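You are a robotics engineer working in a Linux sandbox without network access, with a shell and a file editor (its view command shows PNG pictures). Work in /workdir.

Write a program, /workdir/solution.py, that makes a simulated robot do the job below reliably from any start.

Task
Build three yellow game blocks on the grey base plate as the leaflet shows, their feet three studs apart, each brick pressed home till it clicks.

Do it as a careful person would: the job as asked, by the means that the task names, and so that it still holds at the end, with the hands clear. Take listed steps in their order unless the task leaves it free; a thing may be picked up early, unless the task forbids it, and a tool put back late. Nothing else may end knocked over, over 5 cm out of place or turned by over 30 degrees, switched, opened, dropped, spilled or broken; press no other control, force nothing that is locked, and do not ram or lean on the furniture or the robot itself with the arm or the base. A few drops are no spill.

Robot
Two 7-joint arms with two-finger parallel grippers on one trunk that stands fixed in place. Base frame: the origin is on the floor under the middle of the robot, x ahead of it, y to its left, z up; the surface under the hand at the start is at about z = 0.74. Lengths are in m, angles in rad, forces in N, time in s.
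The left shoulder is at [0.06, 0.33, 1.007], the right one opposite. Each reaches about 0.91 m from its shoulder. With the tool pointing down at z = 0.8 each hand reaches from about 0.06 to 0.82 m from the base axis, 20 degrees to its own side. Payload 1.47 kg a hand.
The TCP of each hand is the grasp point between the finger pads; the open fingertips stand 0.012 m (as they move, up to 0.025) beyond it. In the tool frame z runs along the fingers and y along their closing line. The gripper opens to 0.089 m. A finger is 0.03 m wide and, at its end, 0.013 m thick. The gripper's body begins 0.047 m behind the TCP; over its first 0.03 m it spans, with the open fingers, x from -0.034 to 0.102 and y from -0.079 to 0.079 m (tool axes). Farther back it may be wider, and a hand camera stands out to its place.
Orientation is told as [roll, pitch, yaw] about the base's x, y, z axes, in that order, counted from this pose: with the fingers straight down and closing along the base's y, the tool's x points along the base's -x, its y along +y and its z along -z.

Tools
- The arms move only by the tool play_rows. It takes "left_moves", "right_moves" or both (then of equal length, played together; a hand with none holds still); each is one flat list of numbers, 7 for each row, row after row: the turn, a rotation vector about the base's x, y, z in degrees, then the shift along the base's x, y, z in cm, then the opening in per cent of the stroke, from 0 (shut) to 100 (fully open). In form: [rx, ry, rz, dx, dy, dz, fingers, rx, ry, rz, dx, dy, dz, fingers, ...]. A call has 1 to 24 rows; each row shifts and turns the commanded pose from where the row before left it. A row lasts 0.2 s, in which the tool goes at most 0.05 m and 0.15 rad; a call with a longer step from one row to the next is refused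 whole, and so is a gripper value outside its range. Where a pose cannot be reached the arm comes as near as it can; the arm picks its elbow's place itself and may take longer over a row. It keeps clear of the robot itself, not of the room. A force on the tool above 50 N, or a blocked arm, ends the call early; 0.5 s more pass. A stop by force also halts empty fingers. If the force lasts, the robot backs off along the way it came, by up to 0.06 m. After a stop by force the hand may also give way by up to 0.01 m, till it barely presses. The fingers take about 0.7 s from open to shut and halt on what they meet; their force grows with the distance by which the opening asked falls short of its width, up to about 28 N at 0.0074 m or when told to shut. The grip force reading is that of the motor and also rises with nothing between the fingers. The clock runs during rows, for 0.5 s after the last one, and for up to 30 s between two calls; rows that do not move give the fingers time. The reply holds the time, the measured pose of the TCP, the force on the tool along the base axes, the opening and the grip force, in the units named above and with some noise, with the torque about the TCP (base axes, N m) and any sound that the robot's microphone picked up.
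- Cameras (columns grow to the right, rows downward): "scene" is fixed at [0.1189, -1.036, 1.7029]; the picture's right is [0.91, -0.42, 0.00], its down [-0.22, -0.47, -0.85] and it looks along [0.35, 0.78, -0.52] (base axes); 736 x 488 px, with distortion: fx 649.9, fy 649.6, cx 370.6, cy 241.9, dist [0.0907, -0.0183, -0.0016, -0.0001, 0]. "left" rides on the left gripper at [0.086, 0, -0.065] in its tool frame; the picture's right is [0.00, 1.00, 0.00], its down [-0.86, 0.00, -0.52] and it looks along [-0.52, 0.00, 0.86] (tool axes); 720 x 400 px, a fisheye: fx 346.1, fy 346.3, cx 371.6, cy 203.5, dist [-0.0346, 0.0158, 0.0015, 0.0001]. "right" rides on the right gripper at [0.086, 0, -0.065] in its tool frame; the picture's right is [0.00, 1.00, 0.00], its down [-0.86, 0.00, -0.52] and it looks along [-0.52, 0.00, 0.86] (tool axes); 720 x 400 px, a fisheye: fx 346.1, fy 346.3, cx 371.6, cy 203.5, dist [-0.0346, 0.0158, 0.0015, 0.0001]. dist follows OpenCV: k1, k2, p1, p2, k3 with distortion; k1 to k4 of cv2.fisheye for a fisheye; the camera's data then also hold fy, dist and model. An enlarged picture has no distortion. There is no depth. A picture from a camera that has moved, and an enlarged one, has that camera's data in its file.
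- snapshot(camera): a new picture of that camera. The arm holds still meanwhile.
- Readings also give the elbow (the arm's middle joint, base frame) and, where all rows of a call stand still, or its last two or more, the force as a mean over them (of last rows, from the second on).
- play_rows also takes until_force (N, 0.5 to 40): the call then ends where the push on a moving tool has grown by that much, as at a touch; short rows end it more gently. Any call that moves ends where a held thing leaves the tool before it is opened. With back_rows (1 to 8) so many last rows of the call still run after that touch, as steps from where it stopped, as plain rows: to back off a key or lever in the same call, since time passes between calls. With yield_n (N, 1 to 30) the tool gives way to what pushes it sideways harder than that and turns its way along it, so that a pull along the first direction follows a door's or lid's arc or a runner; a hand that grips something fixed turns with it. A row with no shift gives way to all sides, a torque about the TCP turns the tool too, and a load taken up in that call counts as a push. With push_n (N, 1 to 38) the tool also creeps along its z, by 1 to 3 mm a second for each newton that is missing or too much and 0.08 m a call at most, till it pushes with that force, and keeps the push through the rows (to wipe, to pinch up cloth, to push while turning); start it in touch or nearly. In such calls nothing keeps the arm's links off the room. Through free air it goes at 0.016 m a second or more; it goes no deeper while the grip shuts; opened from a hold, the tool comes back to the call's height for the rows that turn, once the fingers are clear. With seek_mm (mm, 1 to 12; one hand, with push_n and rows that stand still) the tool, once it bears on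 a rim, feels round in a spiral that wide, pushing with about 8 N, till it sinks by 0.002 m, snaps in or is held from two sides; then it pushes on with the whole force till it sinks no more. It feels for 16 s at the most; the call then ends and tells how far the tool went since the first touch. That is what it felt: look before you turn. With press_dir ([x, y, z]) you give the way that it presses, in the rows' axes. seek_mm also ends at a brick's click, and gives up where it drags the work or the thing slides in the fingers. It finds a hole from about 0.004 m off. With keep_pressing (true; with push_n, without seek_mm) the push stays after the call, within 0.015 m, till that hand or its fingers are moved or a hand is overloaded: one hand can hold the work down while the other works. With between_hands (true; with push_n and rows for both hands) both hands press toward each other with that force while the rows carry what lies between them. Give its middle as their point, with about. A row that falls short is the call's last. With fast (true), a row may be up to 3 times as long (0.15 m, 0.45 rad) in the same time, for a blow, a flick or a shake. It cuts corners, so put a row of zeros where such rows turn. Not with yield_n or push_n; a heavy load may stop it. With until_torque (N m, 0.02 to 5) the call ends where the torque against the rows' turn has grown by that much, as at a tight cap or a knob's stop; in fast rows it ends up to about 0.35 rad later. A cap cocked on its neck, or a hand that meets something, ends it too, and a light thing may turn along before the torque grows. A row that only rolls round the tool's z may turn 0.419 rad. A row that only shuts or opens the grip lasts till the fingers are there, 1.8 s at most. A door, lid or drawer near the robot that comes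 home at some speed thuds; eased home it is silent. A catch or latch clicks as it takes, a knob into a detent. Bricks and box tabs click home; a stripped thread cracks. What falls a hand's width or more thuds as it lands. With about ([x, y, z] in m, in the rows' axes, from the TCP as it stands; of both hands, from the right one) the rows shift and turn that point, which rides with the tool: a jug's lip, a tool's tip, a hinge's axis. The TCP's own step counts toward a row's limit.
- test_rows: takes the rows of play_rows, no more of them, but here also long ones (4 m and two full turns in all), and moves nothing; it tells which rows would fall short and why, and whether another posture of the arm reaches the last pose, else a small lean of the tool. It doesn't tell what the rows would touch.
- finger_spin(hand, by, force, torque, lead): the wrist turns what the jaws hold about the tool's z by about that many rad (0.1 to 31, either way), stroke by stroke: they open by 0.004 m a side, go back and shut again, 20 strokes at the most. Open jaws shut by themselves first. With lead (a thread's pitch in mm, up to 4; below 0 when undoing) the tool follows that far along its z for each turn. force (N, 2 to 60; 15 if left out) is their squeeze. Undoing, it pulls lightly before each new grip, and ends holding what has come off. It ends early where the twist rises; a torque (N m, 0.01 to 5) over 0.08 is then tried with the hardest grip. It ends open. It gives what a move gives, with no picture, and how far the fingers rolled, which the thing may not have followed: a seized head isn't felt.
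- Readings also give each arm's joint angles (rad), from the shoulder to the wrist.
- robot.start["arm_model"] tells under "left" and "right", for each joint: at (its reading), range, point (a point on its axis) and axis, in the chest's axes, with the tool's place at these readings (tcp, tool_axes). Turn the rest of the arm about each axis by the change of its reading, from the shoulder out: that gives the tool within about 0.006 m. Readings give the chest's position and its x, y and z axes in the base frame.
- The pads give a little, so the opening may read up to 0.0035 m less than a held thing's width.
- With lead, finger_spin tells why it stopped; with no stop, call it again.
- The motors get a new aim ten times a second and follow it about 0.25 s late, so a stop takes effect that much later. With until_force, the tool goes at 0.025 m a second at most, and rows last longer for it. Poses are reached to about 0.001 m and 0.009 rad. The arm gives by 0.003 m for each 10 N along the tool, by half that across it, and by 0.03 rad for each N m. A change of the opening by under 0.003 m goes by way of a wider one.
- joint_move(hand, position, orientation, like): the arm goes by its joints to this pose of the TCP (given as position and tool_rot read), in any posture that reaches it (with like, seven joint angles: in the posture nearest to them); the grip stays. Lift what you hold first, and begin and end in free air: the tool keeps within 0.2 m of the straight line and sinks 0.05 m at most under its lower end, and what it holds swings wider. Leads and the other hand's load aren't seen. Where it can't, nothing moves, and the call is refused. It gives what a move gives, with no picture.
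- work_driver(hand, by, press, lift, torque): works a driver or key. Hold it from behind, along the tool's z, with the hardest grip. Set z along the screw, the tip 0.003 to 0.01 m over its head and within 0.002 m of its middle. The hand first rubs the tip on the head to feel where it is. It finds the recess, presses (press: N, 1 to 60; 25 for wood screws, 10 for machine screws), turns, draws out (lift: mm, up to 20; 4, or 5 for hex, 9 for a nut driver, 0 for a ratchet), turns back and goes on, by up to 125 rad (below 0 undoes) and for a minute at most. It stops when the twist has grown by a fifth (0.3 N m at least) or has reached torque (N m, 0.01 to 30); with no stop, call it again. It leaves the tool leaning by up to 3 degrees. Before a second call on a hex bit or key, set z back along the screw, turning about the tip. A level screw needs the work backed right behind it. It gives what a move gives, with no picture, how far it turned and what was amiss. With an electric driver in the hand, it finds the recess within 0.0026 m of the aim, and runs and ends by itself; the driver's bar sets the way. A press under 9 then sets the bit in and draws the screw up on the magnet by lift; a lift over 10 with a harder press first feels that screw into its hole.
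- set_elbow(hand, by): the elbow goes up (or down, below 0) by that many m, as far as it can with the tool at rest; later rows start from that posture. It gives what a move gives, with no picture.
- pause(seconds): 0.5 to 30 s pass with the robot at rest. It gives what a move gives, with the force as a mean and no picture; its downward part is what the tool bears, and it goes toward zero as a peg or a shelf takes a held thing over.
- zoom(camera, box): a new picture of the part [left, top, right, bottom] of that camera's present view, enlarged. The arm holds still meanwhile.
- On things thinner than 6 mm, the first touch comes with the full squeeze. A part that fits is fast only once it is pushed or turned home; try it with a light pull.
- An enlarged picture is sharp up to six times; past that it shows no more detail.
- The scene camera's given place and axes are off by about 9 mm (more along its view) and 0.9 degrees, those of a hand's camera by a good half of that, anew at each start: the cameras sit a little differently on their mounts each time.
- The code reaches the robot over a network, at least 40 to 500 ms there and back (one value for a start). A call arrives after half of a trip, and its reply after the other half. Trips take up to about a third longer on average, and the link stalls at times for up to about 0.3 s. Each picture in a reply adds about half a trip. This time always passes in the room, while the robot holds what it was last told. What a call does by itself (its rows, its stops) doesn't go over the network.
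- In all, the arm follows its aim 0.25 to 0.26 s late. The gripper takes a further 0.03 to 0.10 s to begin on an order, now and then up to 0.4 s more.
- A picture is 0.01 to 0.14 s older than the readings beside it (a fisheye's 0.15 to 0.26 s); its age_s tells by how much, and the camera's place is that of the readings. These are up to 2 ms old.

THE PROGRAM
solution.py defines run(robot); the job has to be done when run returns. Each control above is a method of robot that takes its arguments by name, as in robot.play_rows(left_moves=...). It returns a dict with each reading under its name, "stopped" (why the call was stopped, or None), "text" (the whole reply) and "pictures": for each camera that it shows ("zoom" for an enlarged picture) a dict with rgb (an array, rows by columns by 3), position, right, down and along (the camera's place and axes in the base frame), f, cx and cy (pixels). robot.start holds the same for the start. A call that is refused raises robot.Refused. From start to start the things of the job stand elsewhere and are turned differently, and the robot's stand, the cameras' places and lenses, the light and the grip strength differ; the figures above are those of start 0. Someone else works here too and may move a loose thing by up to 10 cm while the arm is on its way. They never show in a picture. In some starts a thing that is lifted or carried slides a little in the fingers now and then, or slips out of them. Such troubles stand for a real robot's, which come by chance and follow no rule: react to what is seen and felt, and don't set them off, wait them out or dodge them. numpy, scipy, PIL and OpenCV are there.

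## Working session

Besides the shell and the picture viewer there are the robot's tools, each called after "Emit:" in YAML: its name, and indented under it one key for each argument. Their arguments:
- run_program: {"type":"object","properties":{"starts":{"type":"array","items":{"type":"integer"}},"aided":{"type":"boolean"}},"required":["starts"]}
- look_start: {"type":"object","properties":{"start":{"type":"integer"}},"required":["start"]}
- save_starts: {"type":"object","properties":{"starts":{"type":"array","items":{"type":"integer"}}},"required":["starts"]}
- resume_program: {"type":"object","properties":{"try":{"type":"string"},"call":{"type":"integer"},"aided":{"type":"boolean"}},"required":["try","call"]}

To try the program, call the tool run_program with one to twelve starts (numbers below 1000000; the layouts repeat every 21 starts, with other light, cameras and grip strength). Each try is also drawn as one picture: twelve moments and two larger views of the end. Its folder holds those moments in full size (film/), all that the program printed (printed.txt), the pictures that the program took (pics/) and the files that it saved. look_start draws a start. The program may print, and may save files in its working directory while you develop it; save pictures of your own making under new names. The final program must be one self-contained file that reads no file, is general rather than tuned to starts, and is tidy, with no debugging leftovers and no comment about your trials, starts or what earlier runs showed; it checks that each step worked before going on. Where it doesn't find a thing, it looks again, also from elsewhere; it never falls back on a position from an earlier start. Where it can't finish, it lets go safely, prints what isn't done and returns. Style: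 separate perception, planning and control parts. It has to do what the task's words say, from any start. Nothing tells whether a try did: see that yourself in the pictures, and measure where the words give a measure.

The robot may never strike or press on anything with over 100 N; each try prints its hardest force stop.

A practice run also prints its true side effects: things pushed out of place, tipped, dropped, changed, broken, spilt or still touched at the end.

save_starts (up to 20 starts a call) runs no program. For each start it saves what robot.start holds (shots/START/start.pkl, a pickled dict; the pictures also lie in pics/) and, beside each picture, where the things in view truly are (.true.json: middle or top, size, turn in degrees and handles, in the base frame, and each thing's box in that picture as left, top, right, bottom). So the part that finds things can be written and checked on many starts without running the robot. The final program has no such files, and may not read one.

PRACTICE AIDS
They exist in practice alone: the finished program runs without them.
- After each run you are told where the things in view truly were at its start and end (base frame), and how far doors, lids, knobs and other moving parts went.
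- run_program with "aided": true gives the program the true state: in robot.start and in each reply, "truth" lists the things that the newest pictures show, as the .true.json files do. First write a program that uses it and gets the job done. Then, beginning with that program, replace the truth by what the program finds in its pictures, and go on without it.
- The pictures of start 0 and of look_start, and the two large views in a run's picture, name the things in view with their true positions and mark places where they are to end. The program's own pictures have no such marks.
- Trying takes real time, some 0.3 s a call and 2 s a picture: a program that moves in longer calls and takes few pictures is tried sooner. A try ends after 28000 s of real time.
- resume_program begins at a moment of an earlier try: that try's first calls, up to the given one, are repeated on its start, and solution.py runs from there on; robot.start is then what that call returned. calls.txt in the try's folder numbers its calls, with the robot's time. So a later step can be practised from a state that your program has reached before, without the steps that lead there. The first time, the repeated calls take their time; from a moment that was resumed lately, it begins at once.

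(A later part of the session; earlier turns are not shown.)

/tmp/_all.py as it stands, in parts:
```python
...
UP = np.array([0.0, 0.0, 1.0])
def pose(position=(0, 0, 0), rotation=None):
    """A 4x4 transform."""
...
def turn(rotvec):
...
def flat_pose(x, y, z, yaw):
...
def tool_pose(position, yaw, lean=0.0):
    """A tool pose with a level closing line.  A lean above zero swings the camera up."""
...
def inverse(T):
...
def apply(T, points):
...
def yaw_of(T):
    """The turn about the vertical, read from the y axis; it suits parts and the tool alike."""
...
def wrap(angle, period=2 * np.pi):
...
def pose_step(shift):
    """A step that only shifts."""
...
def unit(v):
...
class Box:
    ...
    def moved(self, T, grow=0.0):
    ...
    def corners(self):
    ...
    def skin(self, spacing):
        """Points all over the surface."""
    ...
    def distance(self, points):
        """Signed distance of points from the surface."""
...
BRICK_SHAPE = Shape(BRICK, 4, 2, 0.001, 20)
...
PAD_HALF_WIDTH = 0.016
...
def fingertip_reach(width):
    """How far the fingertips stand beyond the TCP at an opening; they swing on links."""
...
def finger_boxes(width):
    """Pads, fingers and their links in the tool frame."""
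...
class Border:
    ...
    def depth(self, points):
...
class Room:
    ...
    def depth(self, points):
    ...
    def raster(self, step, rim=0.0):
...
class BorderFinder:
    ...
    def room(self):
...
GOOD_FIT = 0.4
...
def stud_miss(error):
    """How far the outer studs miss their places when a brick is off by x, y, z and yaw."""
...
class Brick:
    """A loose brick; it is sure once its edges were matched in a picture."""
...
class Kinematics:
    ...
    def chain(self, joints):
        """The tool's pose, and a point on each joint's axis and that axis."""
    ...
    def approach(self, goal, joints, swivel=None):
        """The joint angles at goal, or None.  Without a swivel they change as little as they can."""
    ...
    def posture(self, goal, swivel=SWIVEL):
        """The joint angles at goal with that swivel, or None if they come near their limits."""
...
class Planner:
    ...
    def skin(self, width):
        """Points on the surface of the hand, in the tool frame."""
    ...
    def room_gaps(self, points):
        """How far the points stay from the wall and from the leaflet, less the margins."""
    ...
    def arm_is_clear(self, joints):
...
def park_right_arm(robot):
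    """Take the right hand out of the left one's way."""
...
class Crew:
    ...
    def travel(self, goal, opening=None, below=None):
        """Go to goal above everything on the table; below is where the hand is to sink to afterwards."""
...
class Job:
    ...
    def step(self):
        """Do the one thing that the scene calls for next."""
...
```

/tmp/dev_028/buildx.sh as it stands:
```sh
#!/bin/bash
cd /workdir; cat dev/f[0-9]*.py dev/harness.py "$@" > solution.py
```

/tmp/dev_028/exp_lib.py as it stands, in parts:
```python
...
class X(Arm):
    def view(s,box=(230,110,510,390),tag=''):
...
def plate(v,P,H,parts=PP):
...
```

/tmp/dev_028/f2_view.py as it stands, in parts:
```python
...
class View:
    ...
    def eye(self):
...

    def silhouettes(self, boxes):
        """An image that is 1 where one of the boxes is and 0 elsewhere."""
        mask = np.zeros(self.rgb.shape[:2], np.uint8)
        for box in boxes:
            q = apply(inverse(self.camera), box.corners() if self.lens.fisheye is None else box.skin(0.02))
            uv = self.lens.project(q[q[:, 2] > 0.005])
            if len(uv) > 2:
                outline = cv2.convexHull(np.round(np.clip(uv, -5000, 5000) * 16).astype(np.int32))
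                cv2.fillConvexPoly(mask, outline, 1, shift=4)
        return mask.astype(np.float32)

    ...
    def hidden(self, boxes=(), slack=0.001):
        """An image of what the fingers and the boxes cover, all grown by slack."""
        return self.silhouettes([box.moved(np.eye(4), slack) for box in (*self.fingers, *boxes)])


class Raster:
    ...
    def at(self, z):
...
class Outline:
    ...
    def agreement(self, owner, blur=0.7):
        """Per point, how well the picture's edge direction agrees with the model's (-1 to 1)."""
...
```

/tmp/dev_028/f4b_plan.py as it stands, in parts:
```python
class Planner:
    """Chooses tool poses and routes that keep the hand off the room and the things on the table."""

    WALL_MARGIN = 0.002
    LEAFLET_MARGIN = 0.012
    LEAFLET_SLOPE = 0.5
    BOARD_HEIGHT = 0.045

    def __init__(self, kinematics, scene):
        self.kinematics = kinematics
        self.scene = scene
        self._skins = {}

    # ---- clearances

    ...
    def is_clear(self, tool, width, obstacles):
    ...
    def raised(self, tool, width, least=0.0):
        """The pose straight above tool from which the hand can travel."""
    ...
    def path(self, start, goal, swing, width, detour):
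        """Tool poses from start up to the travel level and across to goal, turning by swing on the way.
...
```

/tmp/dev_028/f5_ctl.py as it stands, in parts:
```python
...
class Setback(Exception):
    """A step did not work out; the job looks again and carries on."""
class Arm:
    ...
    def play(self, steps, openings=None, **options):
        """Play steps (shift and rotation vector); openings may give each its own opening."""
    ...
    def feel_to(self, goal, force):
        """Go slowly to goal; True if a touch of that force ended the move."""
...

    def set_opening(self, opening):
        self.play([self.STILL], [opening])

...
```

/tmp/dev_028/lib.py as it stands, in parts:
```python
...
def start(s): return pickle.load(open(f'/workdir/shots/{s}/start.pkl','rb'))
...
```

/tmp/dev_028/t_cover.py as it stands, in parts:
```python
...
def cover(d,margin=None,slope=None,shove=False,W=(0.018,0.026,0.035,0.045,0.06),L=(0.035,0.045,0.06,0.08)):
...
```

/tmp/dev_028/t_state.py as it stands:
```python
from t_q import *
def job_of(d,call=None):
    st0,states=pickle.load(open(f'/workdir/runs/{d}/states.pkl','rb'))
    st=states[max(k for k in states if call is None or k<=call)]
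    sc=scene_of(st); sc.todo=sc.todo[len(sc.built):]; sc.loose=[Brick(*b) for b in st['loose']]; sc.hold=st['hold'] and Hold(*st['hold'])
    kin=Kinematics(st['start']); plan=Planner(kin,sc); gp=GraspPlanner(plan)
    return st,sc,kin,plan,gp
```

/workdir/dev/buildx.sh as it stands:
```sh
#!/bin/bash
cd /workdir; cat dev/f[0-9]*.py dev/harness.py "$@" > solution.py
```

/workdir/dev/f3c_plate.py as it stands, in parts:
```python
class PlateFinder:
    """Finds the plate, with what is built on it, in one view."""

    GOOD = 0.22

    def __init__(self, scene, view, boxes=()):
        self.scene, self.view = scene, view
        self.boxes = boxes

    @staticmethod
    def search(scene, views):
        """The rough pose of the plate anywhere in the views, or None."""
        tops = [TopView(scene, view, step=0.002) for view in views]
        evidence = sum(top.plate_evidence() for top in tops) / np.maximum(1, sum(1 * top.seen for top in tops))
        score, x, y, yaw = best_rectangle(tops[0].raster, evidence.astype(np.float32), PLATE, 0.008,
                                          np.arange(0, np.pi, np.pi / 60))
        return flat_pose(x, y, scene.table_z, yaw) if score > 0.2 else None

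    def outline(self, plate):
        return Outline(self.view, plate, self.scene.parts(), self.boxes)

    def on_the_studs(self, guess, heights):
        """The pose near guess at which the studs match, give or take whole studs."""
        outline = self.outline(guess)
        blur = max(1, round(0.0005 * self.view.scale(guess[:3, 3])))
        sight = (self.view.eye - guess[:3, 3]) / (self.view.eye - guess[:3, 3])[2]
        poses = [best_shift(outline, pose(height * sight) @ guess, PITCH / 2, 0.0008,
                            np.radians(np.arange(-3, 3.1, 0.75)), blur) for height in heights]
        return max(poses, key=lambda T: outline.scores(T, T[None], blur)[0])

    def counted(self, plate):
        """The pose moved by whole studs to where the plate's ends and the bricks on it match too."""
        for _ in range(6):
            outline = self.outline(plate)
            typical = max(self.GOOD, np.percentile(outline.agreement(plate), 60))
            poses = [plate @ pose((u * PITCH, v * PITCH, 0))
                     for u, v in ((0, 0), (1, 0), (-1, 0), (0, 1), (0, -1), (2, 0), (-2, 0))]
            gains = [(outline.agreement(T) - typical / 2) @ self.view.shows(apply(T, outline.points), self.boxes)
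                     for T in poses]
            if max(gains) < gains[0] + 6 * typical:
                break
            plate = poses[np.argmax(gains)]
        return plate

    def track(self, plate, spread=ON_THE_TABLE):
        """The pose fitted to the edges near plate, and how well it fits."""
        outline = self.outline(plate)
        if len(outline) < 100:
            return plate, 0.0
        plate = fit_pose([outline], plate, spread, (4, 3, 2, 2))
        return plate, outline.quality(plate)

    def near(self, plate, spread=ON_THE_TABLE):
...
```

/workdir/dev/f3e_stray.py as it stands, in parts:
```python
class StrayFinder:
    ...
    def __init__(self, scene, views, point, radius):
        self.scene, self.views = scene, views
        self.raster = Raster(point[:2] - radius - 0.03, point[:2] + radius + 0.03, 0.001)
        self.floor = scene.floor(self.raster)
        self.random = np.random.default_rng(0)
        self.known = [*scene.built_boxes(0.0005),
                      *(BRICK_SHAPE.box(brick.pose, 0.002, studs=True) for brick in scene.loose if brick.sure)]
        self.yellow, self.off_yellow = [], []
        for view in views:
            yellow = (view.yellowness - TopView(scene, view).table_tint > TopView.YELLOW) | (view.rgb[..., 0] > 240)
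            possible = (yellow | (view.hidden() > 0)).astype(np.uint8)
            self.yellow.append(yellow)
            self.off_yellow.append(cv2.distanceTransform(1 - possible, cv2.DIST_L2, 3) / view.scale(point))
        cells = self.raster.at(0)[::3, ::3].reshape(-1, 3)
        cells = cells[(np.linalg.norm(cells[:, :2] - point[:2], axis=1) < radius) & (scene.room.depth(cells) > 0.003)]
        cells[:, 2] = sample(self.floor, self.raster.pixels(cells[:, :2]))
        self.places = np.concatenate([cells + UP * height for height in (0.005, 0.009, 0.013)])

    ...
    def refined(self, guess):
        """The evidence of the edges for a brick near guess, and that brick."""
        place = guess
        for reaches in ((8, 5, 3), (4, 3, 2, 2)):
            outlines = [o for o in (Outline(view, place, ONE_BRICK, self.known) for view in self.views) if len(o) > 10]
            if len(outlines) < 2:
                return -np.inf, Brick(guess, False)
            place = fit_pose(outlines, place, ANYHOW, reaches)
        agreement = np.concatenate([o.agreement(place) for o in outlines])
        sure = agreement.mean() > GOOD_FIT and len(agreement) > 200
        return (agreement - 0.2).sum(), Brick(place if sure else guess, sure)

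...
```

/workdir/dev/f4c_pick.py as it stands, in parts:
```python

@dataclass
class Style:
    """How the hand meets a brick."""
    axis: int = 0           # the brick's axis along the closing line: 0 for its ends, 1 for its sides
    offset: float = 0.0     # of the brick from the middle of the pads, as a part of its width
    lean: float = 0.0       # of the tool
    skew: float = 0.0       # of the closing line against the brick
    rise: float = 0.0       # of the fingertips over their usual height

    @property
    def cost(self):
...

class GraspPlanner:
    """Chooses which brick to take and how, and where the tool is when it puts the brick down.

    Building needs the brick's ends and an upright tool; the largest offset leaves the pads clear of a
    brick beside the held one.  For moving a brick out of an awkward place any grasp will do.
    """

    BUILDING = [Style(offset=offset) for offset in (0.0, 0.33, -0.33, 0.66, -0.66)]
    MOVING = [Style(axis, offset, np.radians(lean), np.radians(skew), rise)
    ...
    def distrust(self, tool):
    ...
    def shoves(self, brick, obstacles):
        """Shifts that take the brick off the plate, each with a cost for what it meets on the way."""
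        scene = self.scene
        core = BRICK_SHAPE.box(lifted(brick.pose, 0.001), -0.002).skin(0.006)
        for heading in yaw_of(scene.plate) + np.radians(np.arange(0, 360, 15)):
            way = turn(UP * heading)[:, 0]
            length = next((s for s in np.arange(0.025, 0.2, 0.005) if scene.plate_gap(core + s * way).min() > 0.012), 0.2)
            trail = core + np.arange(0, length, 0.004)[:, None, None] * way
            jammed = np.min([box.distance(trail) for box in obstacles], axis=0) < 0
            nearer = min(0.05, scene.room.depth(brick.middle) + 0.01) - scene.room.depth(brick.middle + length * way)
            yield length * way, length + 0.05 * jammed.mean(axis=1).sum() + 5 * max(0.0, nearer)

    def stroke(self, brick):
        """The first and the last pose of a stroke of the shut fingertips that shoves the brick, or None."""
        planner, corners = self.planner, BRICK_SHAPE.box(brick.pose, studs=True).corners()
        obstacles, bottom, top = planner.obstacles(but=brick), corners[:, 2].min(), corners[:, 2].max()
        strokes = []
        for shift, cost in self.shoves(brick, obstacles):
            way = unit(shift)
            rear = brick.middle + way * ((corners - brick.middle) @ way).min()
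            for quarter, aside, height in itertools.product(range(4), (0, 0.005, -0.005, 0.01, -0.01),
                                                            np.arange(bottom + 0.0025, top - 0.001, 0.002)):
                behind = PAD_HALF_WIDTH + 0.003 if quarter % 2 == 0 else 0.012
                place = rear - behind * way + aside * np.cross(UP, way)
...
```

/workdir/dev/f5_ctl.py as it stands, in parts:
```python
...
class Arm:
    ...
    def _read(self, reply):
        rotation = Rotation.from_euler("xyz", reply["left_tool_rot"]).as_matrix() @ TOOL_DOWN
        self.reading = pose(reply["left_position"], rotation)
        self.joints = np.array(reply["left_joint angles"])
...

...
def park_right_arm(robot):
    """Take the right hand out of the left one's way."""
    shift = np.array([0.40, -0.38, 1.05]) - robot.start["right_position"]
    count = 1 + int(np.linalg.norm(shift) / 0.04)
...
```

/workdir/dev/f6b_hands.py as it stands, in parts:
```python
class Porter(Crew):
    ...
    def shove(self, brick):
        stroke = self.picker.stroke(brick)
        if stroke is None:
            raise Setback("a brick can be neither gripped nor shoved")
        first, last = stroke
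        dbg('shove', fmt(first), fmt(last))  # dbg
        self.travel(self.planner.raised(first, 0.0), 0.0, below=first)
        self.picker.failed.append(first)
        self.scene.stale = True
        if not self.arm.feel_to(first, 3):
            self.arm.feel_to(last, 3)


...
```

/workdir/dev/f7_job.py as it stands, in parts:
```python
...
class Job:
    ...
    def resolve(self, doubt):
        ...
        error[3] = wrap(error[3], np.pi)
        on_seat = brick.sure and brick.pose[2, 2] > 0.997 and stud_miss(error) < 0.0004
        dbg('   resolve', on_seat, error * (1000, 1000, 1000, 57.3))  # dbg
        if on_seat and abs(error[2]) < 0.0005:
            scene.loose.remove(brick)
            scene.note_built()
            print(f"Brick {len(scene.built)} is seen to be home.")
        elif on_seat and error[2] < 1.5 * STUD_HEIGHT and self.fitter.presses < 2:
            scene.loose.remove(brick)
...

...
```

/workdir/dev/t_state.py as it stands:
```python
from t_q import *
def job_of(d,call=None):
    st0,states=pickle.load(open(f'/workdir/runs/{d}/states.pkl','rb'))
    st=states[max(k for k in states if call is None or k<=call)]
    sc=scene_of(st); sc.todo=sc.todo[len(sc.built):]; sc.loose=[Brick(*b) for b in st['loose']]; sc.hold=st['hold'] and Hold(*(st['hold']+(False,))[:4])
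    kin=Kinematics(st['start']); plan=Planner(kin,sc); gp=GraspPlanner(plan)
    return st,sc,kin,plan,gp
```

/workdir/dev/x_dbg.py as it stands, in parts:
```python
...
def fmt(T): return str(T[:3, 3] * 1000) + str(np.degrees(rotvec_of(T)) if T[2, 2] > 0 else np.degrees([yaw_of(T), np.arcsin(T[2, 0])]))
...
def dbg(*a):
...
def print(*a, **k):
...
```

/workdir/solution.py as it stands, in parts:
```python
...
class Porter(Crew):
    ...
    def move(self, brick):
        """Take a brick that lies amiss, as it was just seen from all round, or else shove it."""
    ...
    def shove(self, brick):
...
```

```bash
cd /workdir/dev; cat > ed.py <<'E'
def sub(f,a,b,n=1):
    f='/workdir/dev/'+f; s=open(f).read(); assert s.count(a)>=1,(f,a); assert n!=1 or s.count(a)==1,(f,a,s.count(a)); open(f,'w').write(s.replace(a,b))
E
python3 - <<'E'
from ed import sub
sub('f2_view.py','''    def silhouettes(self, boxes):
        """An image that is 1 where one of the boxes is and 0 elsewhere."""
        mask = np.zeros(self.rgb.shape[:2], np.uint8)
        for box in boxes:
            q = apply(inverse(self.camera), box.corners() if self.lens.fisheye is None else box.skin(0.02))
''','''    def silhouettes(self, bodies):
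        """An image that is 1 where one of the convex bodies, given by points, is and 0 elsewhere."""
        mask = np.zeros(self.rgb.shape[:2], np.uint8)
        for points in bodies:
            q = apply(inverse(self.camera), points)
''')
sub('f2_view.py','''        return self.silhouettes([box.moved(np.eye(4), slack) for box in (*self.fingers, *boxes)])
''','''        grown = [box.moved(np.eye(4), slack) for box in (*self.fingers, *boxes)]
        return self.silhouettes([box.corners() if self.lens.fisheye is None else box.skin(0.02) for box in grown])
''')
sub('f3e_stray.py','''        self.yellow, self.off_yellow = [], []
''','''        cells = self.raster.at(scene.table_z)[::3, ::3].reshape(-1, 3)
        cells = cells[scene.room.depth(cells) > 0.003]
        self.yellow, self.off_yellow = [], []
''')
sub('f3e_stray.py','''            self.yellow.append(yellow)
''','''            self.yellow.append(yellow & (view.silhouettes([cells]) > 0))
''')
sub('f3e_stray.py','''        cells = self.raster.at(0)[::3, ::3].reshape(-1, 3)
        cells = cells[(np.linalg.norm(cells[:, :2] - point[:2], axis=1) < radius) & (scene.room.depth(cells) > 0.003)]
''','''        cells = cells[np.linalg.norm(cells[:, :2] - point[:2], axis=1) < radius]
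''')
sub('f3e_stray.py','''        sure = agreement.mean() > GOOD_FIT and len(agreement) > 200
''','''        new = all(box.distance(Brick(place).middle) > 0 for box in self.known)
        sure = agreement.mean() > GOOD_FIT and len(agreement) > 200 and new
''')
sub('f7_job.py','''        on_seat = brick.sure and brick.pose[2, 2] > 0.997 and stud_miss(error) < 0.0004
        dbg('   resolve', on_seat, error * (1000, 1000, 1000, 57.3))  # dbg
        if on_seat and abs(error[2]) < 0.0005:
''','''        miss = stud_miss(error) if brick.sure and brick.pose[2, 2] > 0.997 else np.inf
        dbg('   resolve', miss, error * (1000, 1000, 1000, 57.3))  # dbg
        if miss < 0.001 and abs(error[2]) < 0.0005:
''')
sub('f7_job.py','''        elif on_seat and error[2]''','''        elif miss < 0.0004 and error[2]''')
E
grep -n silhouettes *.py; python3 t_exam.py
```

```text
f2_view.py:100:    def silhouettes(self, bodies):
f2_view.py:119:        return self.silhouettes([box.corners() if self.lens.fisheye is None else box.skin(0.02) for box in grown])
f3e_stray.py:23:            self.yellow.append(yellow & (view.silhouettes([cells]) > 0))
028_start21 401 0 [(True, [array([-0.08,  0.34, -0.1 , -0.04])])] 3.4s
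028_start21 401 -1 [] 1.8s
028_start22 320 0 [(True, [array([ 0.02, -0.03,  0.03, -0.13])])] 2.7s
028_start22 320 -1 [] 1.4s
028_start33 569 0 [(True, [array([-0.  , -0.08, -0.24, -0.  ])])] 4.0s
028_start33 569 -1 [] 1.9s
028_start33 652 0 [(True, [array([ 0.19, -0.62,  1.64,  0.16])])] 2.5s
028_start33 652 -1 [] 1.6s
028_start28 690 0 [(True, [array([ 0.07, -0.1 ,  1.4 , -0.01])])] 2.3s
028_start28 690 -1 [] 1.1s
028_start22 739 0 [(True, [array([-0.14, -0.25, -0.13, -0.1 ]), array([-0.14, -0.25, -0.13, -0.1 ])])] 4.5s
028_start22 739 3 [(True, [array([ 0.07,  0.05, -0.03,  0.07])]), (True, [array([-0.03, -0.03, -0.06, -0.17])]), (True, [array([-1.02,  0.07,  2.68,  0.11])])] 6.0s
028_start25 794 0 [(True, [array([-0.23, -0.42,  0.06,  0.06]), array([-0.23, -0.42,  0.06,  0.06])])] 4.2s
028_start25 794 3 [(True, [array([ 0.03, -0.2 , -0.16,  0.04])]), (True, [array([-0.01, -0.07, -0.01,  0.09])]), (np.False_, [array([1.55, 2.3 , 7.08, 3.31])])] 9.2s
028_start27 779 0 [(True, [array([-0.38,  0.02, -0.09,  0.54]), array([-0.38,  0.02, -0.09,  0.54])])] 3.8s
028_start27 779 3 [(True, [array([ 0.15,  0.24, -0.09,  0.1 ])]), (True, [array([-0.19,  0.16, -0.09,  0.05])]), (np.False_, [array([ -2.27,  -0.09,  17.91, 178.37])])] 7.2s
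028_start33 884 0 [(True, [array([-0.  , -0.02, -0.01,  0.14]), array([-0.  , -0.02, -0.01,  0.14])])] 4.0s
028_start33 884 3 [(True, [array([-0.03, -0.06,  0.  ,  0.05])]), (True, [array([0.03, 0.08, 0.02, 0.04])]), (True, [array([   0.24,    0.07,   16.04, -178.8 ])])] 7.9s
```

```bash
cd /workdir/dev; python3 - <<'E'
from ed import sub
s=open('f4c_pick.py').read()
a=s.index('    def stroke(self, brick):')
s=s[:a]+'''    @staticmethod
    def pushing_poses(brick, way):
        """Poses of the shut fingertips behind the brick, each with a cost."""
        corners = BRICK_SHAPE.box(brick.pose, studs=True).corners()
        bottom, top = corners[:, 2].min(), corners[:, 2].max()
        rear = brick.middle + way * ((corners - brick.middle) @ way).min()
        for quarter, aside, height in itertools.product(range(4), (0, 0.005, -0.005, 0.01, -0.01),
                                                        np.arange(bottom + 0.0025, top - 0.001, 0.002)):
            place = rear - (0.012 if quarter % 2 else PAD_HALF_WIDTH + 0.003) * way + aside * np.cross(UP, way)
            yield (tool_pose((*place[:2], height + fingertip_reach(0.0)), np.arctan2(way[1], way[0]) + quarter * np.pi / 2),
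                   0.01 * (quarter % 2 == 0) + 2 * abs(aside) + 4 * (height - bottom))

    @staticmethod
    def dragging_poses(brick, way):
        """Poses of the shut fingertips on top of the brick, with the hand ahead of them, each with a cost."""
        for yaw, tilt in itertools.product(np.radians(range(0, 360, 20)), np.radians([0, 15, 30, 45])):
            R = turn(np.cross(UP, way) * tilt) @ tool_pose((0, 0, 0), yaw)[:3, :3]
            tips = np.concatenate([box.corners() for box in finger_boxes(0.0)[:2]]) @ R.T
            lowest = np.average(tips, axis=0, weights=np.exp(-tips[:, 2] / 0.001))
            yield pose(brick.middle + 0.003 * UP - lowest, R), 0.1 + 0.05 * tilt

    def stroke(self, brick):
        """The best stroke of the shut fingertips that shoves the brick, or None."""
        planner, obstacles = self.planner, self.planner.obstacles(but=brick)
        strokes = [Stroke(first, shift, drags, cost + extra + self.distrust(first))
                   for shift, cost in self.shoves(brick, obstacles)
                   for drags, poses in ((False, self.pushing_poses), (True, self.dragging_poses))
                   for first, extra in poses(brick, unit(shift))]
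        for stroke in sorted(strokes, key=lambda stroke: stroke.cost):
            parts = np.linspace(0, 1, 2 + int(np.linalg.norm(stroke.shift) / 0.008))
            poses = [pose(part * stroke.shift) @ stroke.first for part in parts]
            if all(planner.is_clear(T, 0.0, obstacles) for T in poses):
                if all(map(planner.reaches, (poses[0], poses[-1], planner.raised(poses[0], 0.0)))):
                    return stroke
        return None
'''
s=s.replace('''class GraspPlanner:''','''@dataclass
class Stroke:
    """A way to shove a brick: pushed from behind, or dragged by its top."""
    first: np.ndarray
    shift: np.ndarray
    drags: bool
    cost: float


class GraspPlanner:''')
s=s.replace("yield length * way, length + 0.05","yield (length + 0.005) * way, length + 0.05")
open('f4c_pick.py','w').write(s)
sub('f6b_hands.py','''        stroke = self.picker.stroke(brick)
        if stroke is None:
            raise Setback("a brick can be neither gripped nor shoved")
        first, last = stroke
        dbg('shove', fmt(first), fmt(last))  # dbg
        self.travel(self.planner.raised(first, 0.0), 0.0, below=first)
        self.picker.failed.append(first)
        self.scene.stale = True
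        if not self.arm.feel_to(first, 3):
            self.arm.feel_to(last, 3)
''','''        arm, stroke = self.arm, self.picker.stroke(brick)
        if stroke is None:
            raise Setback("a brick can be neither gripped nor shoved")
        dbg('shove', fmt(stroke.first), stroke.shift * 1000, stroke.drags, stroke.cost)  # dbg
        self.travel(self.planner.raised(stroke.first, 0.0), 0.0, below=stroke.first)
        self.picker.failed.append(stroke.first)
        self.scene.stale = True
        touches = arm.feel_to(stroke.first, 3)
        if touches and stroke.drags:
            arm.wipe(stroke.shift, 3)
        elif not touches:
            arm.feel_to(pose(stroke.shift) @ stroke.first, 3)
        dbg('   shoved', touches, arm.stopped, arm.force, (arm.tool - stroke.first)[:3, 3] * 1000)  # dbg
''')
sub('f5_ctl.py','''    def set_opening(self''','''    def wipe(self, shift, force):
        """Move along the table, pressing straight down with force."""
        count = 1 + int(np.linalg.norm(shift) / 0.005)
        self.play([self.STILL] * 3 + [pose_step(shift / count)] * count, push_n=force, press_dir=[0, 0, -1])

    def set_opening(self''')
sub('f4b_plan.py','LEAFLET_MARGIN = 0.012','LEAFLET_MARGIN = 0.007')
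sub('f4b_plan.py','LEAFLET_SLOPE = 0.5\n','LEAFLET_SLOPE = 0.52\n')
E
cat > /tmp/c.py <<'E'
import sys; sys.path.insert(0,'/workdir/dev')
from t_cover import *
t=time.time()
cover(sys.argv[1],shove=True,W=(0.012,0.018,0.026,0.035),L=(0.025,0.04,0.07)); print(time.time()-t)
E
(python3 /tmp/c.py 028_start28 > /tmp/c1.txt &  python3 /tmp/c.py 026_start3 > /tmp/c2.txt; wait); cat /tmp/c1.txt /tmp/c2.txt
```

```text
028_start28 leaflet x 0.800 wall y 0.570
  wall 12  X         | X         | X        
  wall 18  XX.    XX | XX.    XX | X..    X.
  wall 26  ss.s.ssss | .s...ss.. | .........
  wall 35  ss.s.ss.s | .s...s... | .........
102.99677634239197
026_start3 leaflet x 0.870 wall y 0.570
  wall 12  X         | X         | X        
  wall 18  XX. X  XX | XX. X  XX | XX. .  XX
  wall 26  XX..XXXXX | XX...XXX. | .s....s..
  wall 35  s...sss.s | ss...s... | .s.......
135.280415058136
```

```bash
cd /workdir/dev; cat > /tmp/c.py <<'E'
import sys; sys.path.insert(0,'/workdir/dev')
from t_cover import *
for d,w,l in (('028_start28',0.018,0.07),('026_start3',0.026,0.04)):
    st,sc,kin,plan,gp=job_of(d,80)
    r=sc.room; sc.plate[:2,3]=(r.front.point[0]+0.1,r.wall.point[1]-0.3)
    p=np.linalg.solve([r.wall.inward,r.leaflet.inward],[w+r.wall.inward@r.wall.point,l+r.leaflet.inward@r.leaflet.point])
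    b=Brick(flat_pose(*p,sc.table_z,0.)); sc.loose=[b]; out=[]
    for az in range(180,300,15):
        way=turn(UP*np.radians(az))[:,0]
        for T,c in gp.dragging_poses(b,way):
            gaps=plan.room_gaps(apply(T,plan.skin(0.0))); q=kin.posture(T); 
            seed=kin.HOME.copy(); seed[6]+=wrap(yaw_of(T)-yaw_of(kin.chain(seed)[0])); q2=kin.approach(T,seed,kin.SWIVEL)
            out.append((min(gaps),az,round(np.degrees(yaw_of(T))),round(np.degrees(np.arccos(-T[2,2]))),np.round(gaps,3),q is not None,q is not None and plan.arm_is_clear(q),None if q2 is None else q2.round(2)))
    print(d,p,kin.limits.T)
    for o in sorted(out,key=lambda o:-o[0])[:6]: print(o[1:])
    for o in [o for o in sorted(out,key=lambda o:-o[0]) if o[5]][:6]: print('  ',o[1:])
E
python3 /tmp/c.py
```

```text
028_start28 [0.73  0.552] [[-2.854 -1.825 -2.854  0.598 -2.304  0.242 -2.854]
 [ 2.854  1.859  2.854  3.059  2.304  2.907  2.854]]
(225, 142, 45, array([0.   , 0.046]), False, False, array([ 0.42,  1.04, -0.7 ,  1.75,  0.56, -0.05, -1.09]))
(270, 0, 45, array([-0.002,  0.042]), False, False, array([ 0.28,  1.16, -0.65,  1.19, -0.26,  0.88,  3.3 ]))
(270, 27, 45, array([-0.004,  0.016]), True, np.True_, array([ 0.24,  1.2 , -0.63,  1.09, -0.26,  0.93, -2.65]))
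(270, 153, 45, array([-0.004, -0.004]), True, np.True_, array([ 0.31,  1.12, -0.66,  1.29, -0.27,  0.84, -0.19]))
(270, -27, 45, array([-0.004,  0.06 ]), False, False, array([ 0.31,  1.11, -0.66,  1.29, -0.27,  0.84,  2.95]))
(240, 164, 45, array([-0.004,  0.02 ]), True, np.True_, array([ 0.36,  1.01, -0.72,  1.62, -0.37,  0.24,  0.05]))
   (270, 27, 45, array([-0.004,  0.016]), True, np.True_, array([ 0.24,  1.2 , -0.63,  1.09, -0.26,  0.93, -2.65]))
   (270, 153, 45, array([-0.004, -0.004]), True, np.True_, array([ 0.31,  1.12, -0.66,  1.29, -0.27,  0.84, -0.19]))
   (240, 164, 45, array([-0.004,  0.02 ]), True, np.True_, array([ 0.36,  1.01, -0.72,  1.62, -0.37,  0.24,  0.05]))
   (255, 49, 45, array([-0.004,  0.021]), True, np.True_, array([ 0.34,  1.06, -0.7 ,  1.46, -0.31,  0.55, -2.17]))
   (255, -131, 45, array([-0.004,  0.021]), True, np.True_, array([ 0.34,  1.06, -0.7 ,  1.46, -0.31,  0.55,  0.97]))
   (285, -49, 45, array([-0.004,  0.032]), True, np.True_, array([ 0.12,  1.33, -0.56,  0.73, -0.24,  1.3 ,  2.45]))
026_start3 [0.845 0.543] [[-2.854 -1.825 -2.854  0.598 -2.304  0.242 -2.854]
 [ 2.854  1.859  2.854  3.059  2.304  2.907  2.854]]
(225, 142, 45, array([0.008, 0.014]), True, np.True_, array([ 0.16,  1.27, -0.62,  1.09, -0.01,  0.29, -0.57]))
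(270, 0, 45, array([0.005, 0.006]), False, False, None)
(270, -27, 45, array([0.004, 0.023]), False, False, None)
(240, -16, 45, array([0.004, 0.009]), False, False, array([ 0.08,  1.41, -0.58,  0.69, -0.19,  0.7 ,  3.01]))
(270, -50, 45, array([0.003, 0.018]), False, False, None)
(255, 6, 45, array([0.003, 0.008]), False, False, None)
   (225, 142, 45, array([0.008, 0.014]), True, np.True_, array([ 0.16,  1.27, -0.62,  1.09, -0.01,  0.29, -0.57]))
   (240, 60, 45, array([0.001, 0.004]), True, np.True_, array([ 0.1 ,  1.33, -0.58,  0.84, -0.22,  0.62, -1.87]))
   (240, 74, 45, array([-0.  ,  0.01]), True, np.True_, array([ 0.1 ,  1.33, -0.57,  0.85, -0.23,  0.62, -1.52]))
   (240, 136, 45, array([-0.001,  0.006]), True, np.True_, array([ 0.14,  1.27, -0.6 ,  1.  , -0.23,  0.54, -0.46]))
   (240, 91, 45, array([-0.001,  0.022]), True, np.True_, array([ 0.11,  1.31, -0.58,  0.9 , -0.23,  0.59, -1.17]))
   (225, 71, 45, array([-0.002,  0.029]), True, np.True_, array([ 0.15,  1.24, -0.63,  1.14,  0.03,  0.26, -1.67]))
```

```bash
cd /workdir/dev; python3 - <<'E'
from ed import sub
sub('f4c_pick.py','''        for yaw, tilt in itertools.product(np.radians(range(0, 360, 20)), np.radians([0, 15, 30, 45])):
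            R = turn(np.cross(UP, way) * tilt) @ tool_pose((0, 0, 0), yaw)[:3, :3]
            tips = np.concatenate([box.corners() for box in finger_boxes(0.0)[:2]]) @ R.T
            lowest = np.average(tips, axis=0, weights=np.exp(-tips[:, 2] / 0.001))
            yield pose(brick.middle + 0.003 * UP - lowest, R), 0.1 + 0.05 * tilt
''','''        pads = np.concatenate([box.corners() for box in finger_boxes(0.0)[:2]])
        for yaw, tilt in itertools.product(np.radians(range(0, 360, 20)), np.radians([0, 15, 30, 40, 48])):
            R = turn(np.cross(UP, way) * tilt) @ tool_pose((0, 0, 0), yaw)[:3, :3]
            lowest = np.average(pads @ R.T, axis=0, weights=np.exp(-pads @ R[2] / 0.001))
            for ahead in (0.0, 0.005):
                yield pose(brick.middle + 0.003 * UP + ahead * way - lowest, R), 0.1 + 0.05 * tilt + 10 * ahead
''')
from lib import *
for s in (3,7,5,14,9,1): print(s,start(s)['left_position'],start(s)['right_position'])
E
cat > x_lib.py <<'E'

def which(job, table):
    p = np.array(job.robot.start['left_position'] + job.robot.start['right_position'])
    return min(table, key=lambda k: np.abs(np.array(k) - p).sum())
def until(job, cond, n=60):
    for _ in range(n):
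        if cond(): return True
        try: job.step()
        except Setback as e: print('Setback', e); job.scene.stale = True
    return False
def tell(job, what=''):
    T = job.robot.truth or []
    dbg('TRUTH', what, [(t['name'][:4], np.round(np.array(t['centre']) * 1000).astype(int).tolist(), round(t.get('yaw', 0))) for t in T if 'plate' in t['name'] or t['centre'][2] > 0.7465])
def begin(job):
    park_right_arm(job.robot); until(job, lambda: job.scout.calibrated and not job.scene.stale)
E
```

```text
3 [0.448, 0.4249, 1.0239] [0.4626, -0.0107, 1.0147]
7 [0.4326, 0.4727, 1.0676] [0.4627, -0.0044, 1.0062]
5 [0.2913, 0.3594, 1.0038] [0.4622, 0.0251, 1.036]
14 [0.3915, 0.3426, 1.0209] [0.3892, -0.0434, 1.0658]
9 [0.4284, 0.445, 1.0561] [0.4627, 0.0044, 1.0388]
1 [0.3926, 0.4674, 1.0436] [0.4608, 0.0412, 1.0126]
```

```bash
cd /workdir/dev; cat > _x.py <<'E'

def test_shove(job):
    begin(job); sc, gp = job.scene, job.picker
    push, drag = gp.pushing_poses, gp.dragging_poses
    for kind, least in (('drag', 0), ('drag', 0), ('drag', 28), ('drag', 45), ('push', 0), ('drag', 39)):
        gp.pushing_poses = push if kind == 'push' else lambda b, w: []
        gp.dragging_poses = (lambda b, w: []) if kind == 'push' else lambda b, w: [p for p in drag(b, w) if np.degrees(np.arccos(min(1, -p[0][2, 2]))) >= least]
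        b = min(sc.loose, key=lambda b: sc.room.wall.depth(b.middle) + sc.room.leaflet.depth(b.middle))
        before = [x.middle for x in sc.loose]; dbg('TEST', kind, least, b.middle * 1000)
        try: job.porter.shove(b)
        except Setback as e: print('Setback', e); sc.stale = True
        until(job, lambda: not sc.stale)
        dbg('MOVED', [(x.middle * 1000 - b.middle * 1000, x.sure) for x in sc.loose if min(np.linalg.norm(x.middle - m) for m in before) > 0.003])
def test_pry(job):
    begin(job); sc, arm = job.scene, job.arm
    todo = {0, 1, 6}; opening = arm.set_opening
    def hook(o):
        if o == job.picker.RELEASE_OPENING and sc.hold is not None and sc.hold.caught and len(sc.built) in todo:
            todo.remove(len(sc.built)); raise Setback('TEST not released')
        opening(o)
    arm.set_opening = hook
    until(job, lambda: len(sc.built) == 3); tell(job)
    slot = sc.built.pop(); sc.todo.insert(0, slot); b = Brick(sc.plate @ slot); sc.loose.append(b); dbg('TEST pull home brick')
    try: job.porter.move(b)
    except Setback as e: print('Setback', e); sc.stale = True
    until(job, lambda: len(sc.built) == 7); tell(job)
def SCRIPT(job):
    T = {(0.4326, 0.4727, 1.0676, 0.4627, -0.0044, 1.0062): test_shove, (0.448, 0.4249, 1.0239, 0.4626, -0.0107, 1.0147): test_pry}
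    T[which(job, T)](job)
E
./buildx.sh dev/x_dbg.py dev/x_lib.py dev/_x.py; python3 -c "
import ast;ast.parse(open('/workdir/solution.py').read())"
```

```text
(no output)
```

Emit:
run_program:
  starts: [3,7]
  aided: true

```text
start 3: the program ran to its end; ended at 1034 s after 639 calls; force stops 1, the hardest at 50 N; side effects: none; picture: runs/029_start3/film.png
truly, at the start (base frame, m): grey base plate middle [0.566, 0.284, 0.742], turned 94.0 degrees; yellow two-by-four brick middle [0.49, 0.278, 0.746], turned -40.0 degrees; yellow two-by-four brick middle [0.739, 0.324, 0.746], turned -161.0 degrees; yellow two-by-four brick middle [0.627, 0.343, 0.746], turned 109.0 degrees; yellow two-by-four brick middle [0.743, 0.502, 0.746], turned 169.0 degrees; yellow two-by-four brick middle [0.691, 0.345, 0.746], turned -123.0 degrees; yellow two-by-four brick middle [0.598, 0.158, 0.746], turned -44.0 degrees; yellow two-by-four brick middle [0.553, 0.472, 0.746], turned -107.0 degrees; yellow two-by-four brick middle [0.737, 0.248, 0.746], turned 127.0 degrees; yellow two-by-four brick middle [0.564, 0.419, 0.746], turned -110.0 degrees; yellow two-by-four brick middle [0.654, 0.255, 0.746], turned 109.0 degrees; yellow two-by-four brick middle [0.763, 0.439, 0.746], turned -64.0 degrees; yellow two-by-four brick middle [0.667, 0.152, 0.746], turned 8.0 degrees; yellow two-by-four brick middle [0.797, 0.511, 0.746], turned 38.0 degrees; yellow two-by-four brick middle [0.616, 0.457, 0.746], turned 140.0 degrees; yellow two-by-four brick middle [0.794, 0.293, 0.746], turned -10.0 degrees
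truly, at the end (base frame, m): grey base plate middle [0.564, 0.281, 0.742], turned 93.0 degrees; yellow two-by-four brick middle [0.56, 0.225, 0.749], turned 93.0 degrees; yellow two-by-four brick middle [0.739, 0.324, 0.746], turned -161.0 degrees; yellow two-by-four brick middle [0.564, 0.289, 0.749], turned 4.0 degrees; yellow two-by-four brick middle [0.743, 0.502, 0.746], turned 169.0 degrees; yellow two-by-four brick middle [0.645, 0.264, 0.746], turned 0.0 degrees; yellow two-by-four brick middle [0.565, 0.273, 0.749], turned 4.0 degrees; yellow two-by-four brick middle [0.576, 0.226, 0.749], turned 93.0 degrees; yellow two-by-four brick middle [0.737, 0.248, 0.746], turned 127.0 degrees; yellow two-by-four brick middle [0.569, 0.337, 0.749], turned -87.0 degrees; yellow two-by-four brick middle [0.553, 0.336, 0.749], turned -87.0 degrees; yellow two-by-four brick middle [0.763, 0.439, 0.746], turned -64.0 degrees; yellow two-by-four brick middle [0.568, 0.225, 0.758], turned 93.0 degrees; yellow two-by-four brick middle [0.797, 0.511, 0.746], turned 38.0 degrees; yellow two-by-four brick middle [0.616, 0.457, 0.746], turned 140.0 degrees; yellow two-by-four brick middle [0.794, 0.293, 0.746], turned -10.0 degrees
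The plate hangs on the brick; it is pried off.
The plate hangs on the brick; it is pried off.
The plate hangs on the brick; it is pried off.
The plate hangs on the brick; it is pried off.
The plate hangs on the brick; it is pried off.
The plate hangs on the brick; it is pried off.
Brick 4 may not be home.
The plate hangs on the brick; it is pried off.

start 7: the program ran to its end; ended at 293 s after 161 calls; force stops 0; side effects: none; picture: runs/029_start7/film.png
truly, at the start (base frame, m): grey base plate middle [0.536, 0.332, 0.742], turned 91.0 degrees; yellow two-by-four brick middle [0.599, 0.202, 0.746], turned -159.0 degrees; yellow two-by-four brick middle [0.6, 0.357, 0.746], turned 77.0 degrees; yellow two-by-four brick middle [0.659, 0.389, 0.746], turned -117.0 degrees; yellow two-by-four brick middle [0.742, 0.534, 0.746], turned 20.0 degrees; yellow two-by-four brick middle [0.679, 0.476, 0.746], turned -176.0 degrees; yellow two-by-four brick middle [0.455, 0.15, 0.746], turned -77.0 degrees; yellow two-by-four brick middle [0.447, 0.267, 0.746], turned -18.0 degrees; yellow two-by-four brick middle [0.493, 0.471, 0.746], turned 11.0 degrees; yellow two-by-four brick middle [0.667, 0.264, 0.746], turned -42.0 degrees; yellow two-by-four brick middle [0.515, 0.522, 0.746], turned -41.0 degrees; yellow two-by-four brick middle [0.762, 0.467, 0.746], turned -28.0 degrees; yellow two-by-four brick middle [0.693, 0.15, 0.746], turned -67.0 degrees; yellow two-by-four brick middle [0.599, 0.281, 0.746], turned 165.0 degrees; yellow two-by-four brick middle [0.678, 0.314, 0.746], turned 88.0 degrees; yellow two-by-four brick middle [0.736, 0.299, 0.746], turned 43.0 degrees
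truly, at the end (base frame, m): grey base plate middle [0.536, 0.332, 0.742], turned 91.0 degrees; yellow two-by-four brick middle [0.599, 0.202, 0.746], turned -159.0 degrees; yellow two-by-four brick middle [0.6, 0.357, 0.746], turned 77.0 degrees; yellow two-by-four brick middle [0.659, 0.389, 0.746], turned -117.0 degrees; yellow two-by-four brick middle [0.694, 0.51, 0.746], turned 9.0 degrees; yellow two-by-four brick middle [0.626, 0.468, 0.746], turned -175.0 degrees; yellow two-by-four brick middle [0.455, 0.15, 0.746], turned -77.0 degrees; yellow two-by-four brick middle [0.447, 0.267, 0.746], turned -18.0 degrees; yellow two-by-four brick middle [0.493, 0.471, 0.746], turned 11.0 degrees; yellow two-by-four brick middle [0.667, 0.264, 0.746], turned -42.0 degrees; yellow two-by-four brick middle [0.515, 0.522, 0.746], turned -41.0 degrees; yellow two-by-four brick middle [0.719, 0.452, 0.746], turned -25.0 degrees; yellow two-by-four brick middle [0.693, 0.15, 0.746], turned -67.0 degrees; yellow two-by-four brick middle [0.599, 0.281, 0.746], turned 165.0 degrees; yellow two-by-four brick middle [0.678, 0.314, 0.746], turned 88.0 degrees; yellow two-by-four brick middle [0.736, 0.299, 0.746], turned 43.0 degrees
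```

```bash
cd /workdir; grep -E 'TEST|MOVED|shove|##' runs/029_start7/dbg.txt | cut -c1-260; echo; grep -E 'TEST|hangs|pry|##|found|resolve|move|put down|located| pre ' runs/029_start3/dbg.txt | cut -c1-260
```

```text
34/9 50s TEST drag 0 [740.24 533.96 744.6 ]
34/9 50s shove [737.76 538.59 776.56][ 76.31 -24.6 ] [-20.7  -21.71   0.  ] True 0.15117993877991495
39/9 65s    shoved True None [1.4 1.  2.6] [-19.89 -21.04   3.37]
55/13 88s MOVED [(array([-22.59, -21.22,  -0.  ]), np.True_)]
55/13 88s TEST drag 0 [717.65 512.74 744.6 ]
55/13 88s shove [722.24 501.28 773.87][120.84   7.14] [-29.99  -0.69   0.  ] True 0.1380899693899575
60/13 105s    shoved True None [ 0.9 -0.2  2.4] [-28.9   -0.88   3.35]
76/17 127s MOVED [(array([ 43.62, -45.54,   0.  ]), np.True_), (array([-28.37,  -0.5 ,   0.  ]), np.True_)]
76/17 127s TEST drag 28 [761.27 467.2  744.6 ]
76/17 127s shove [756.5  455.75 774.5 ][103.18  11.58] [-29.15   7.09   0.  ] True 0.15117993877991495
81/17 145s    shoved True None [-0.1  0.7  3.8] [-29.73   8.02   3.04]
97/21 168s MOVED [(array([-33.74,   5.68,  -0.  ]), np.True_)]
97/21 168s TEST drag 45 [727.53 472.88 744.6 ]
97/21 168s shove [732.78 459.55 773.65][ 10.59 -20.9 ] [-14.4  -26.32   0.  ] True 0.1668879020478639
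101/21 185s    shoved True None [-0.5 -1.4  3.3] [-15.   -26.63   3.12]
119/25 213s MOVED [(array([-10.45, -20.31,   0.  ]), np.True_)]
119/25 213s TEST push 0 [689.91 512.3  744.6 ]
119/25 213s shove [660.48 506.63 766.56][91.3  0. ] [29.99  0.68  0.  ] False 0.04499999999999979
124/25 229s    shoved False None [-0.3 -0.1  0.2] [31.09  1.97 -0.96]
140/29 253s MOVED [(array([-65.28, -44.57,   0.  ]), np.True_), (array([28.26, -0.92, -0.  ]), np.True_)]
140/29 253s TEST drag 39 [718.17 511.38 744.6 ]
140/29 253s shove [712.87 500.18 774.6 ][126.85  17.97] [-29.99  -0.69   0.  ] True 0.15990658503988658
145/29 271s    shoved True None [ 0.1 -1.1  6.9] [-30.83  -0.04   2.66]
161/33 293s MOVED [(array([-26.14,  -1.22,   0.  ]), np.True_), (array([  13.43, -211.06,   -0.  ]), np.True_)]

54/13 104s    pre [-1.74  0.37 10.67] 0 [0.02 0.56 1.44][ 0.11  0.11 -0.15]
55/13 106s ## Setback TEST not released
60/14 111s    hangs? lying False hanging 0.72
60/14 111s ## The plate hangs on the brick; it is pried off.
61/14 114s    pry [-0.8  0.6  0.2] None [ 0.02 -6.46  0.74][-11.97  -0.     0.  ]
64/15 118s    hangs? lying (np.float64(0.74), '[-0.5  -0.91 -0.  ][-0.    0.   -0.46]') hanging 0.11
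80/19 144s    located [np.float64(0.683), np.float64(0.683)] [568.   282.   739.62][ 0.  0. 93.]
80/19 144s put down [506.   164.   739.62][ 0.   0.  -0.1] True tool [505.84 164.   766.78][-89.7    0.18]
131/26 222s    pre [-0.72  0.5  11.99] 0 [-0.02  0.87  1.24][ 0.12 -0.11  0.1 ]
143/28 240s ## Brick 1 clicked home.
161/32 271s    pre [-1.24 -0.46 10.68] 1 [-0.95 -0.13  1.19][-0.14  0.08 -0.26]
162/32 273s ## Setback TEST not released
167/33 278s    hangs? lying False hanging 0.71
167/33 278s ## The plate hangs on the brick; it is pried off.
168/33 280s    pry [-0.4  0.  -1.1] None [ 5.56 -0.73 -0.16][  0.07 -11.86   0.14]
171/34 284s    hangs? lying False hanging 0.33
171/34 284s ## The plate hangs on the brick; it is pried off.
172/34 286s    pry [-0.5  0.1 -0.5] None [ 7.63 -0.24  0.59][  0.11 -17.65   0.05]
175/35 290s    hangs? lying (np.float64(0.69), '[-0.2  -0.18  0.  ][ 0.    0.   -0.09]') hanging 0.16
189/39 312s    located [np.float64(0.686), np.float64(0.628)] [566.   284.   739.62][ 0.  0. 93.]
189/39 312s put down [506.   164.   739.62][  0.     0.   179.54] True tool [505.84 164.43 766.7 ][-89.94   0.03]
222/45 366s    pre [-2.04 -0.07 13.7 ] 1 [0.09 0.01 1.5 ][ 0.19 -0.11 -0.  ]
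235/47 387s ## Brick 2 clicked home.
286/55 458s    pre [-1.3  -0.35 11.29] 2 [-0.22 -0.21  1.  ][-0.1  -0.12  0.05]
298/57 476s ## Brick 3 clicked home.
298/57 476s TEST pull home brick
298/57 476s move [554.59 338.02 773.88][-176.5    0. ] 0.032 0.042 0.20
306/58 488s    hangs? lying False hanging 0.72
306/58 488s ## The plate hangs on the brick; it is pried off.
307/58 490s    pry [-0.2 -0.3  0.8] None [-0.19  6.16 -0.3 ][12.09  0.09 -0.24]
310/59 494s    hangs? lying False hanging 0.16
310/59 494s ## The plate hangs on the brick; it is pried off.
311/59 496s    pry [ 0.   0.  -0.4] None [-0.62  9.02  1.08][17.88  0.12  0.04]
314/60 500s    hangs? lying False hanging 0.14
314/60 500s ## The plate hangs on the brick; it is pried off.
315/60 503s    pry [ 0.3 -0.5  0.5] None [ 0.78 12.54  2.62][23.89  0.09 -0.14]
318/61 507s    hangs? lying (np.float64(0.72), '[ 0.1  -0.49  0.  ][ 0.   0.  -0.3]') hanging 0.10
334/65 534s    located [np.float64(0.665), np.float64(0.525)] [566.   284.   739.62][ 0.  0. 93.]
334/65 534s put down [646.   274.   739.62][  -0.     -0.   -179.64] True tool [646.   274.   770.68][-89.64  -0.  ]
357/70 576s    pre [-1.26 -0.69 11.04] 3 [ 0.18 -0.57  1.34][-0.05  0.04 -0.11]
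369/72 594s ## Brick 3 clicked home.
393/77 636s    pre [-1.06  0.77  9.92] 4 [0.11 0.51 1.23][-0.35 -0.03  0.21]
398/78 642s ## Brick 4 may not be home.
411/81 668s    found True [578.01 227.92 749.33] tilt 1
411/81 668s    resolve 0.0007992849762979469 [-0.   -0.72  1.71 -0.39]
411/81 668s move [588.42 228.47 771.48][-176.92    0.  ] 0.032 0.042 0.11
419/82 684s    hangs? lying (np.float64(0.71), '[-0.05 -0.36 -0.  ][-0.    0.    0.01]') hanging 0.08
419/82 684s put down [646.   224.   739.62][  0.    0.  137.9] True tool [652.79 231.52 766.7 ][-132.1     0.76]
446/88 728s    pre [1.19 0.3  8.92] 4 [ 0.05 -0.22  1.4 ][0.07 0.03 0.15]
458/90 746s ## Brick 4 clicked home.
495/96 802s    pre [-1.34  0.65 10.65] 5 [0.5  0.21 1.18][-0.26 -0.03  0.04]
507/98 820s ## Brick 5 clicked home.
529/103 856s    pre [-0.43  0.8  10.61] 6 [ 0.01 -0.02  1.3 ][-0.05 -0.11  0.04]
541/105 873s ## Brick 6 clicked home.
569/110 914s    pre [ 0.3  -0.79 10.03] 7 [ 0.08 -0.42  1.39][-0.23 -0.12 -0.16]
570/110 916s ## Setback TEST not released
575/111 922s    hangs? lying False hanging 0.70
575/111 922s ## The plate hangs on the brick; it is pried off.
576/111 924s    pry [ 0.4 -0.1  0.9] None [ 0.53 -5.51  0.71][-12.03   0.17   0.02]
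579/112 928s    hangs? lying (np.float64(0.7), '[-0.37 -0.43 -0.  ][ 0.    0.   -0.15]') hanging 0.06
593/116 951s    located [np.float64(0.727), np.float64(0.727)] [564.   272.   739.62][ 0.  0. 96.]
593/116 951s put down [646.   264.   739.62][  0.    0.  179.8] True tool [645.85 264.73 766.74][-89.9  -0. ]
609/120 984s    found True [667.63 151.17 744.43] tilt 0
627/124 1015s    pre [-1.79  0.59 10.71] 7 [-0.24 -0.63  1.13][ 0.05 -0.04  0.14]
639/126 1033s ## Brick 7 clicked home.
```

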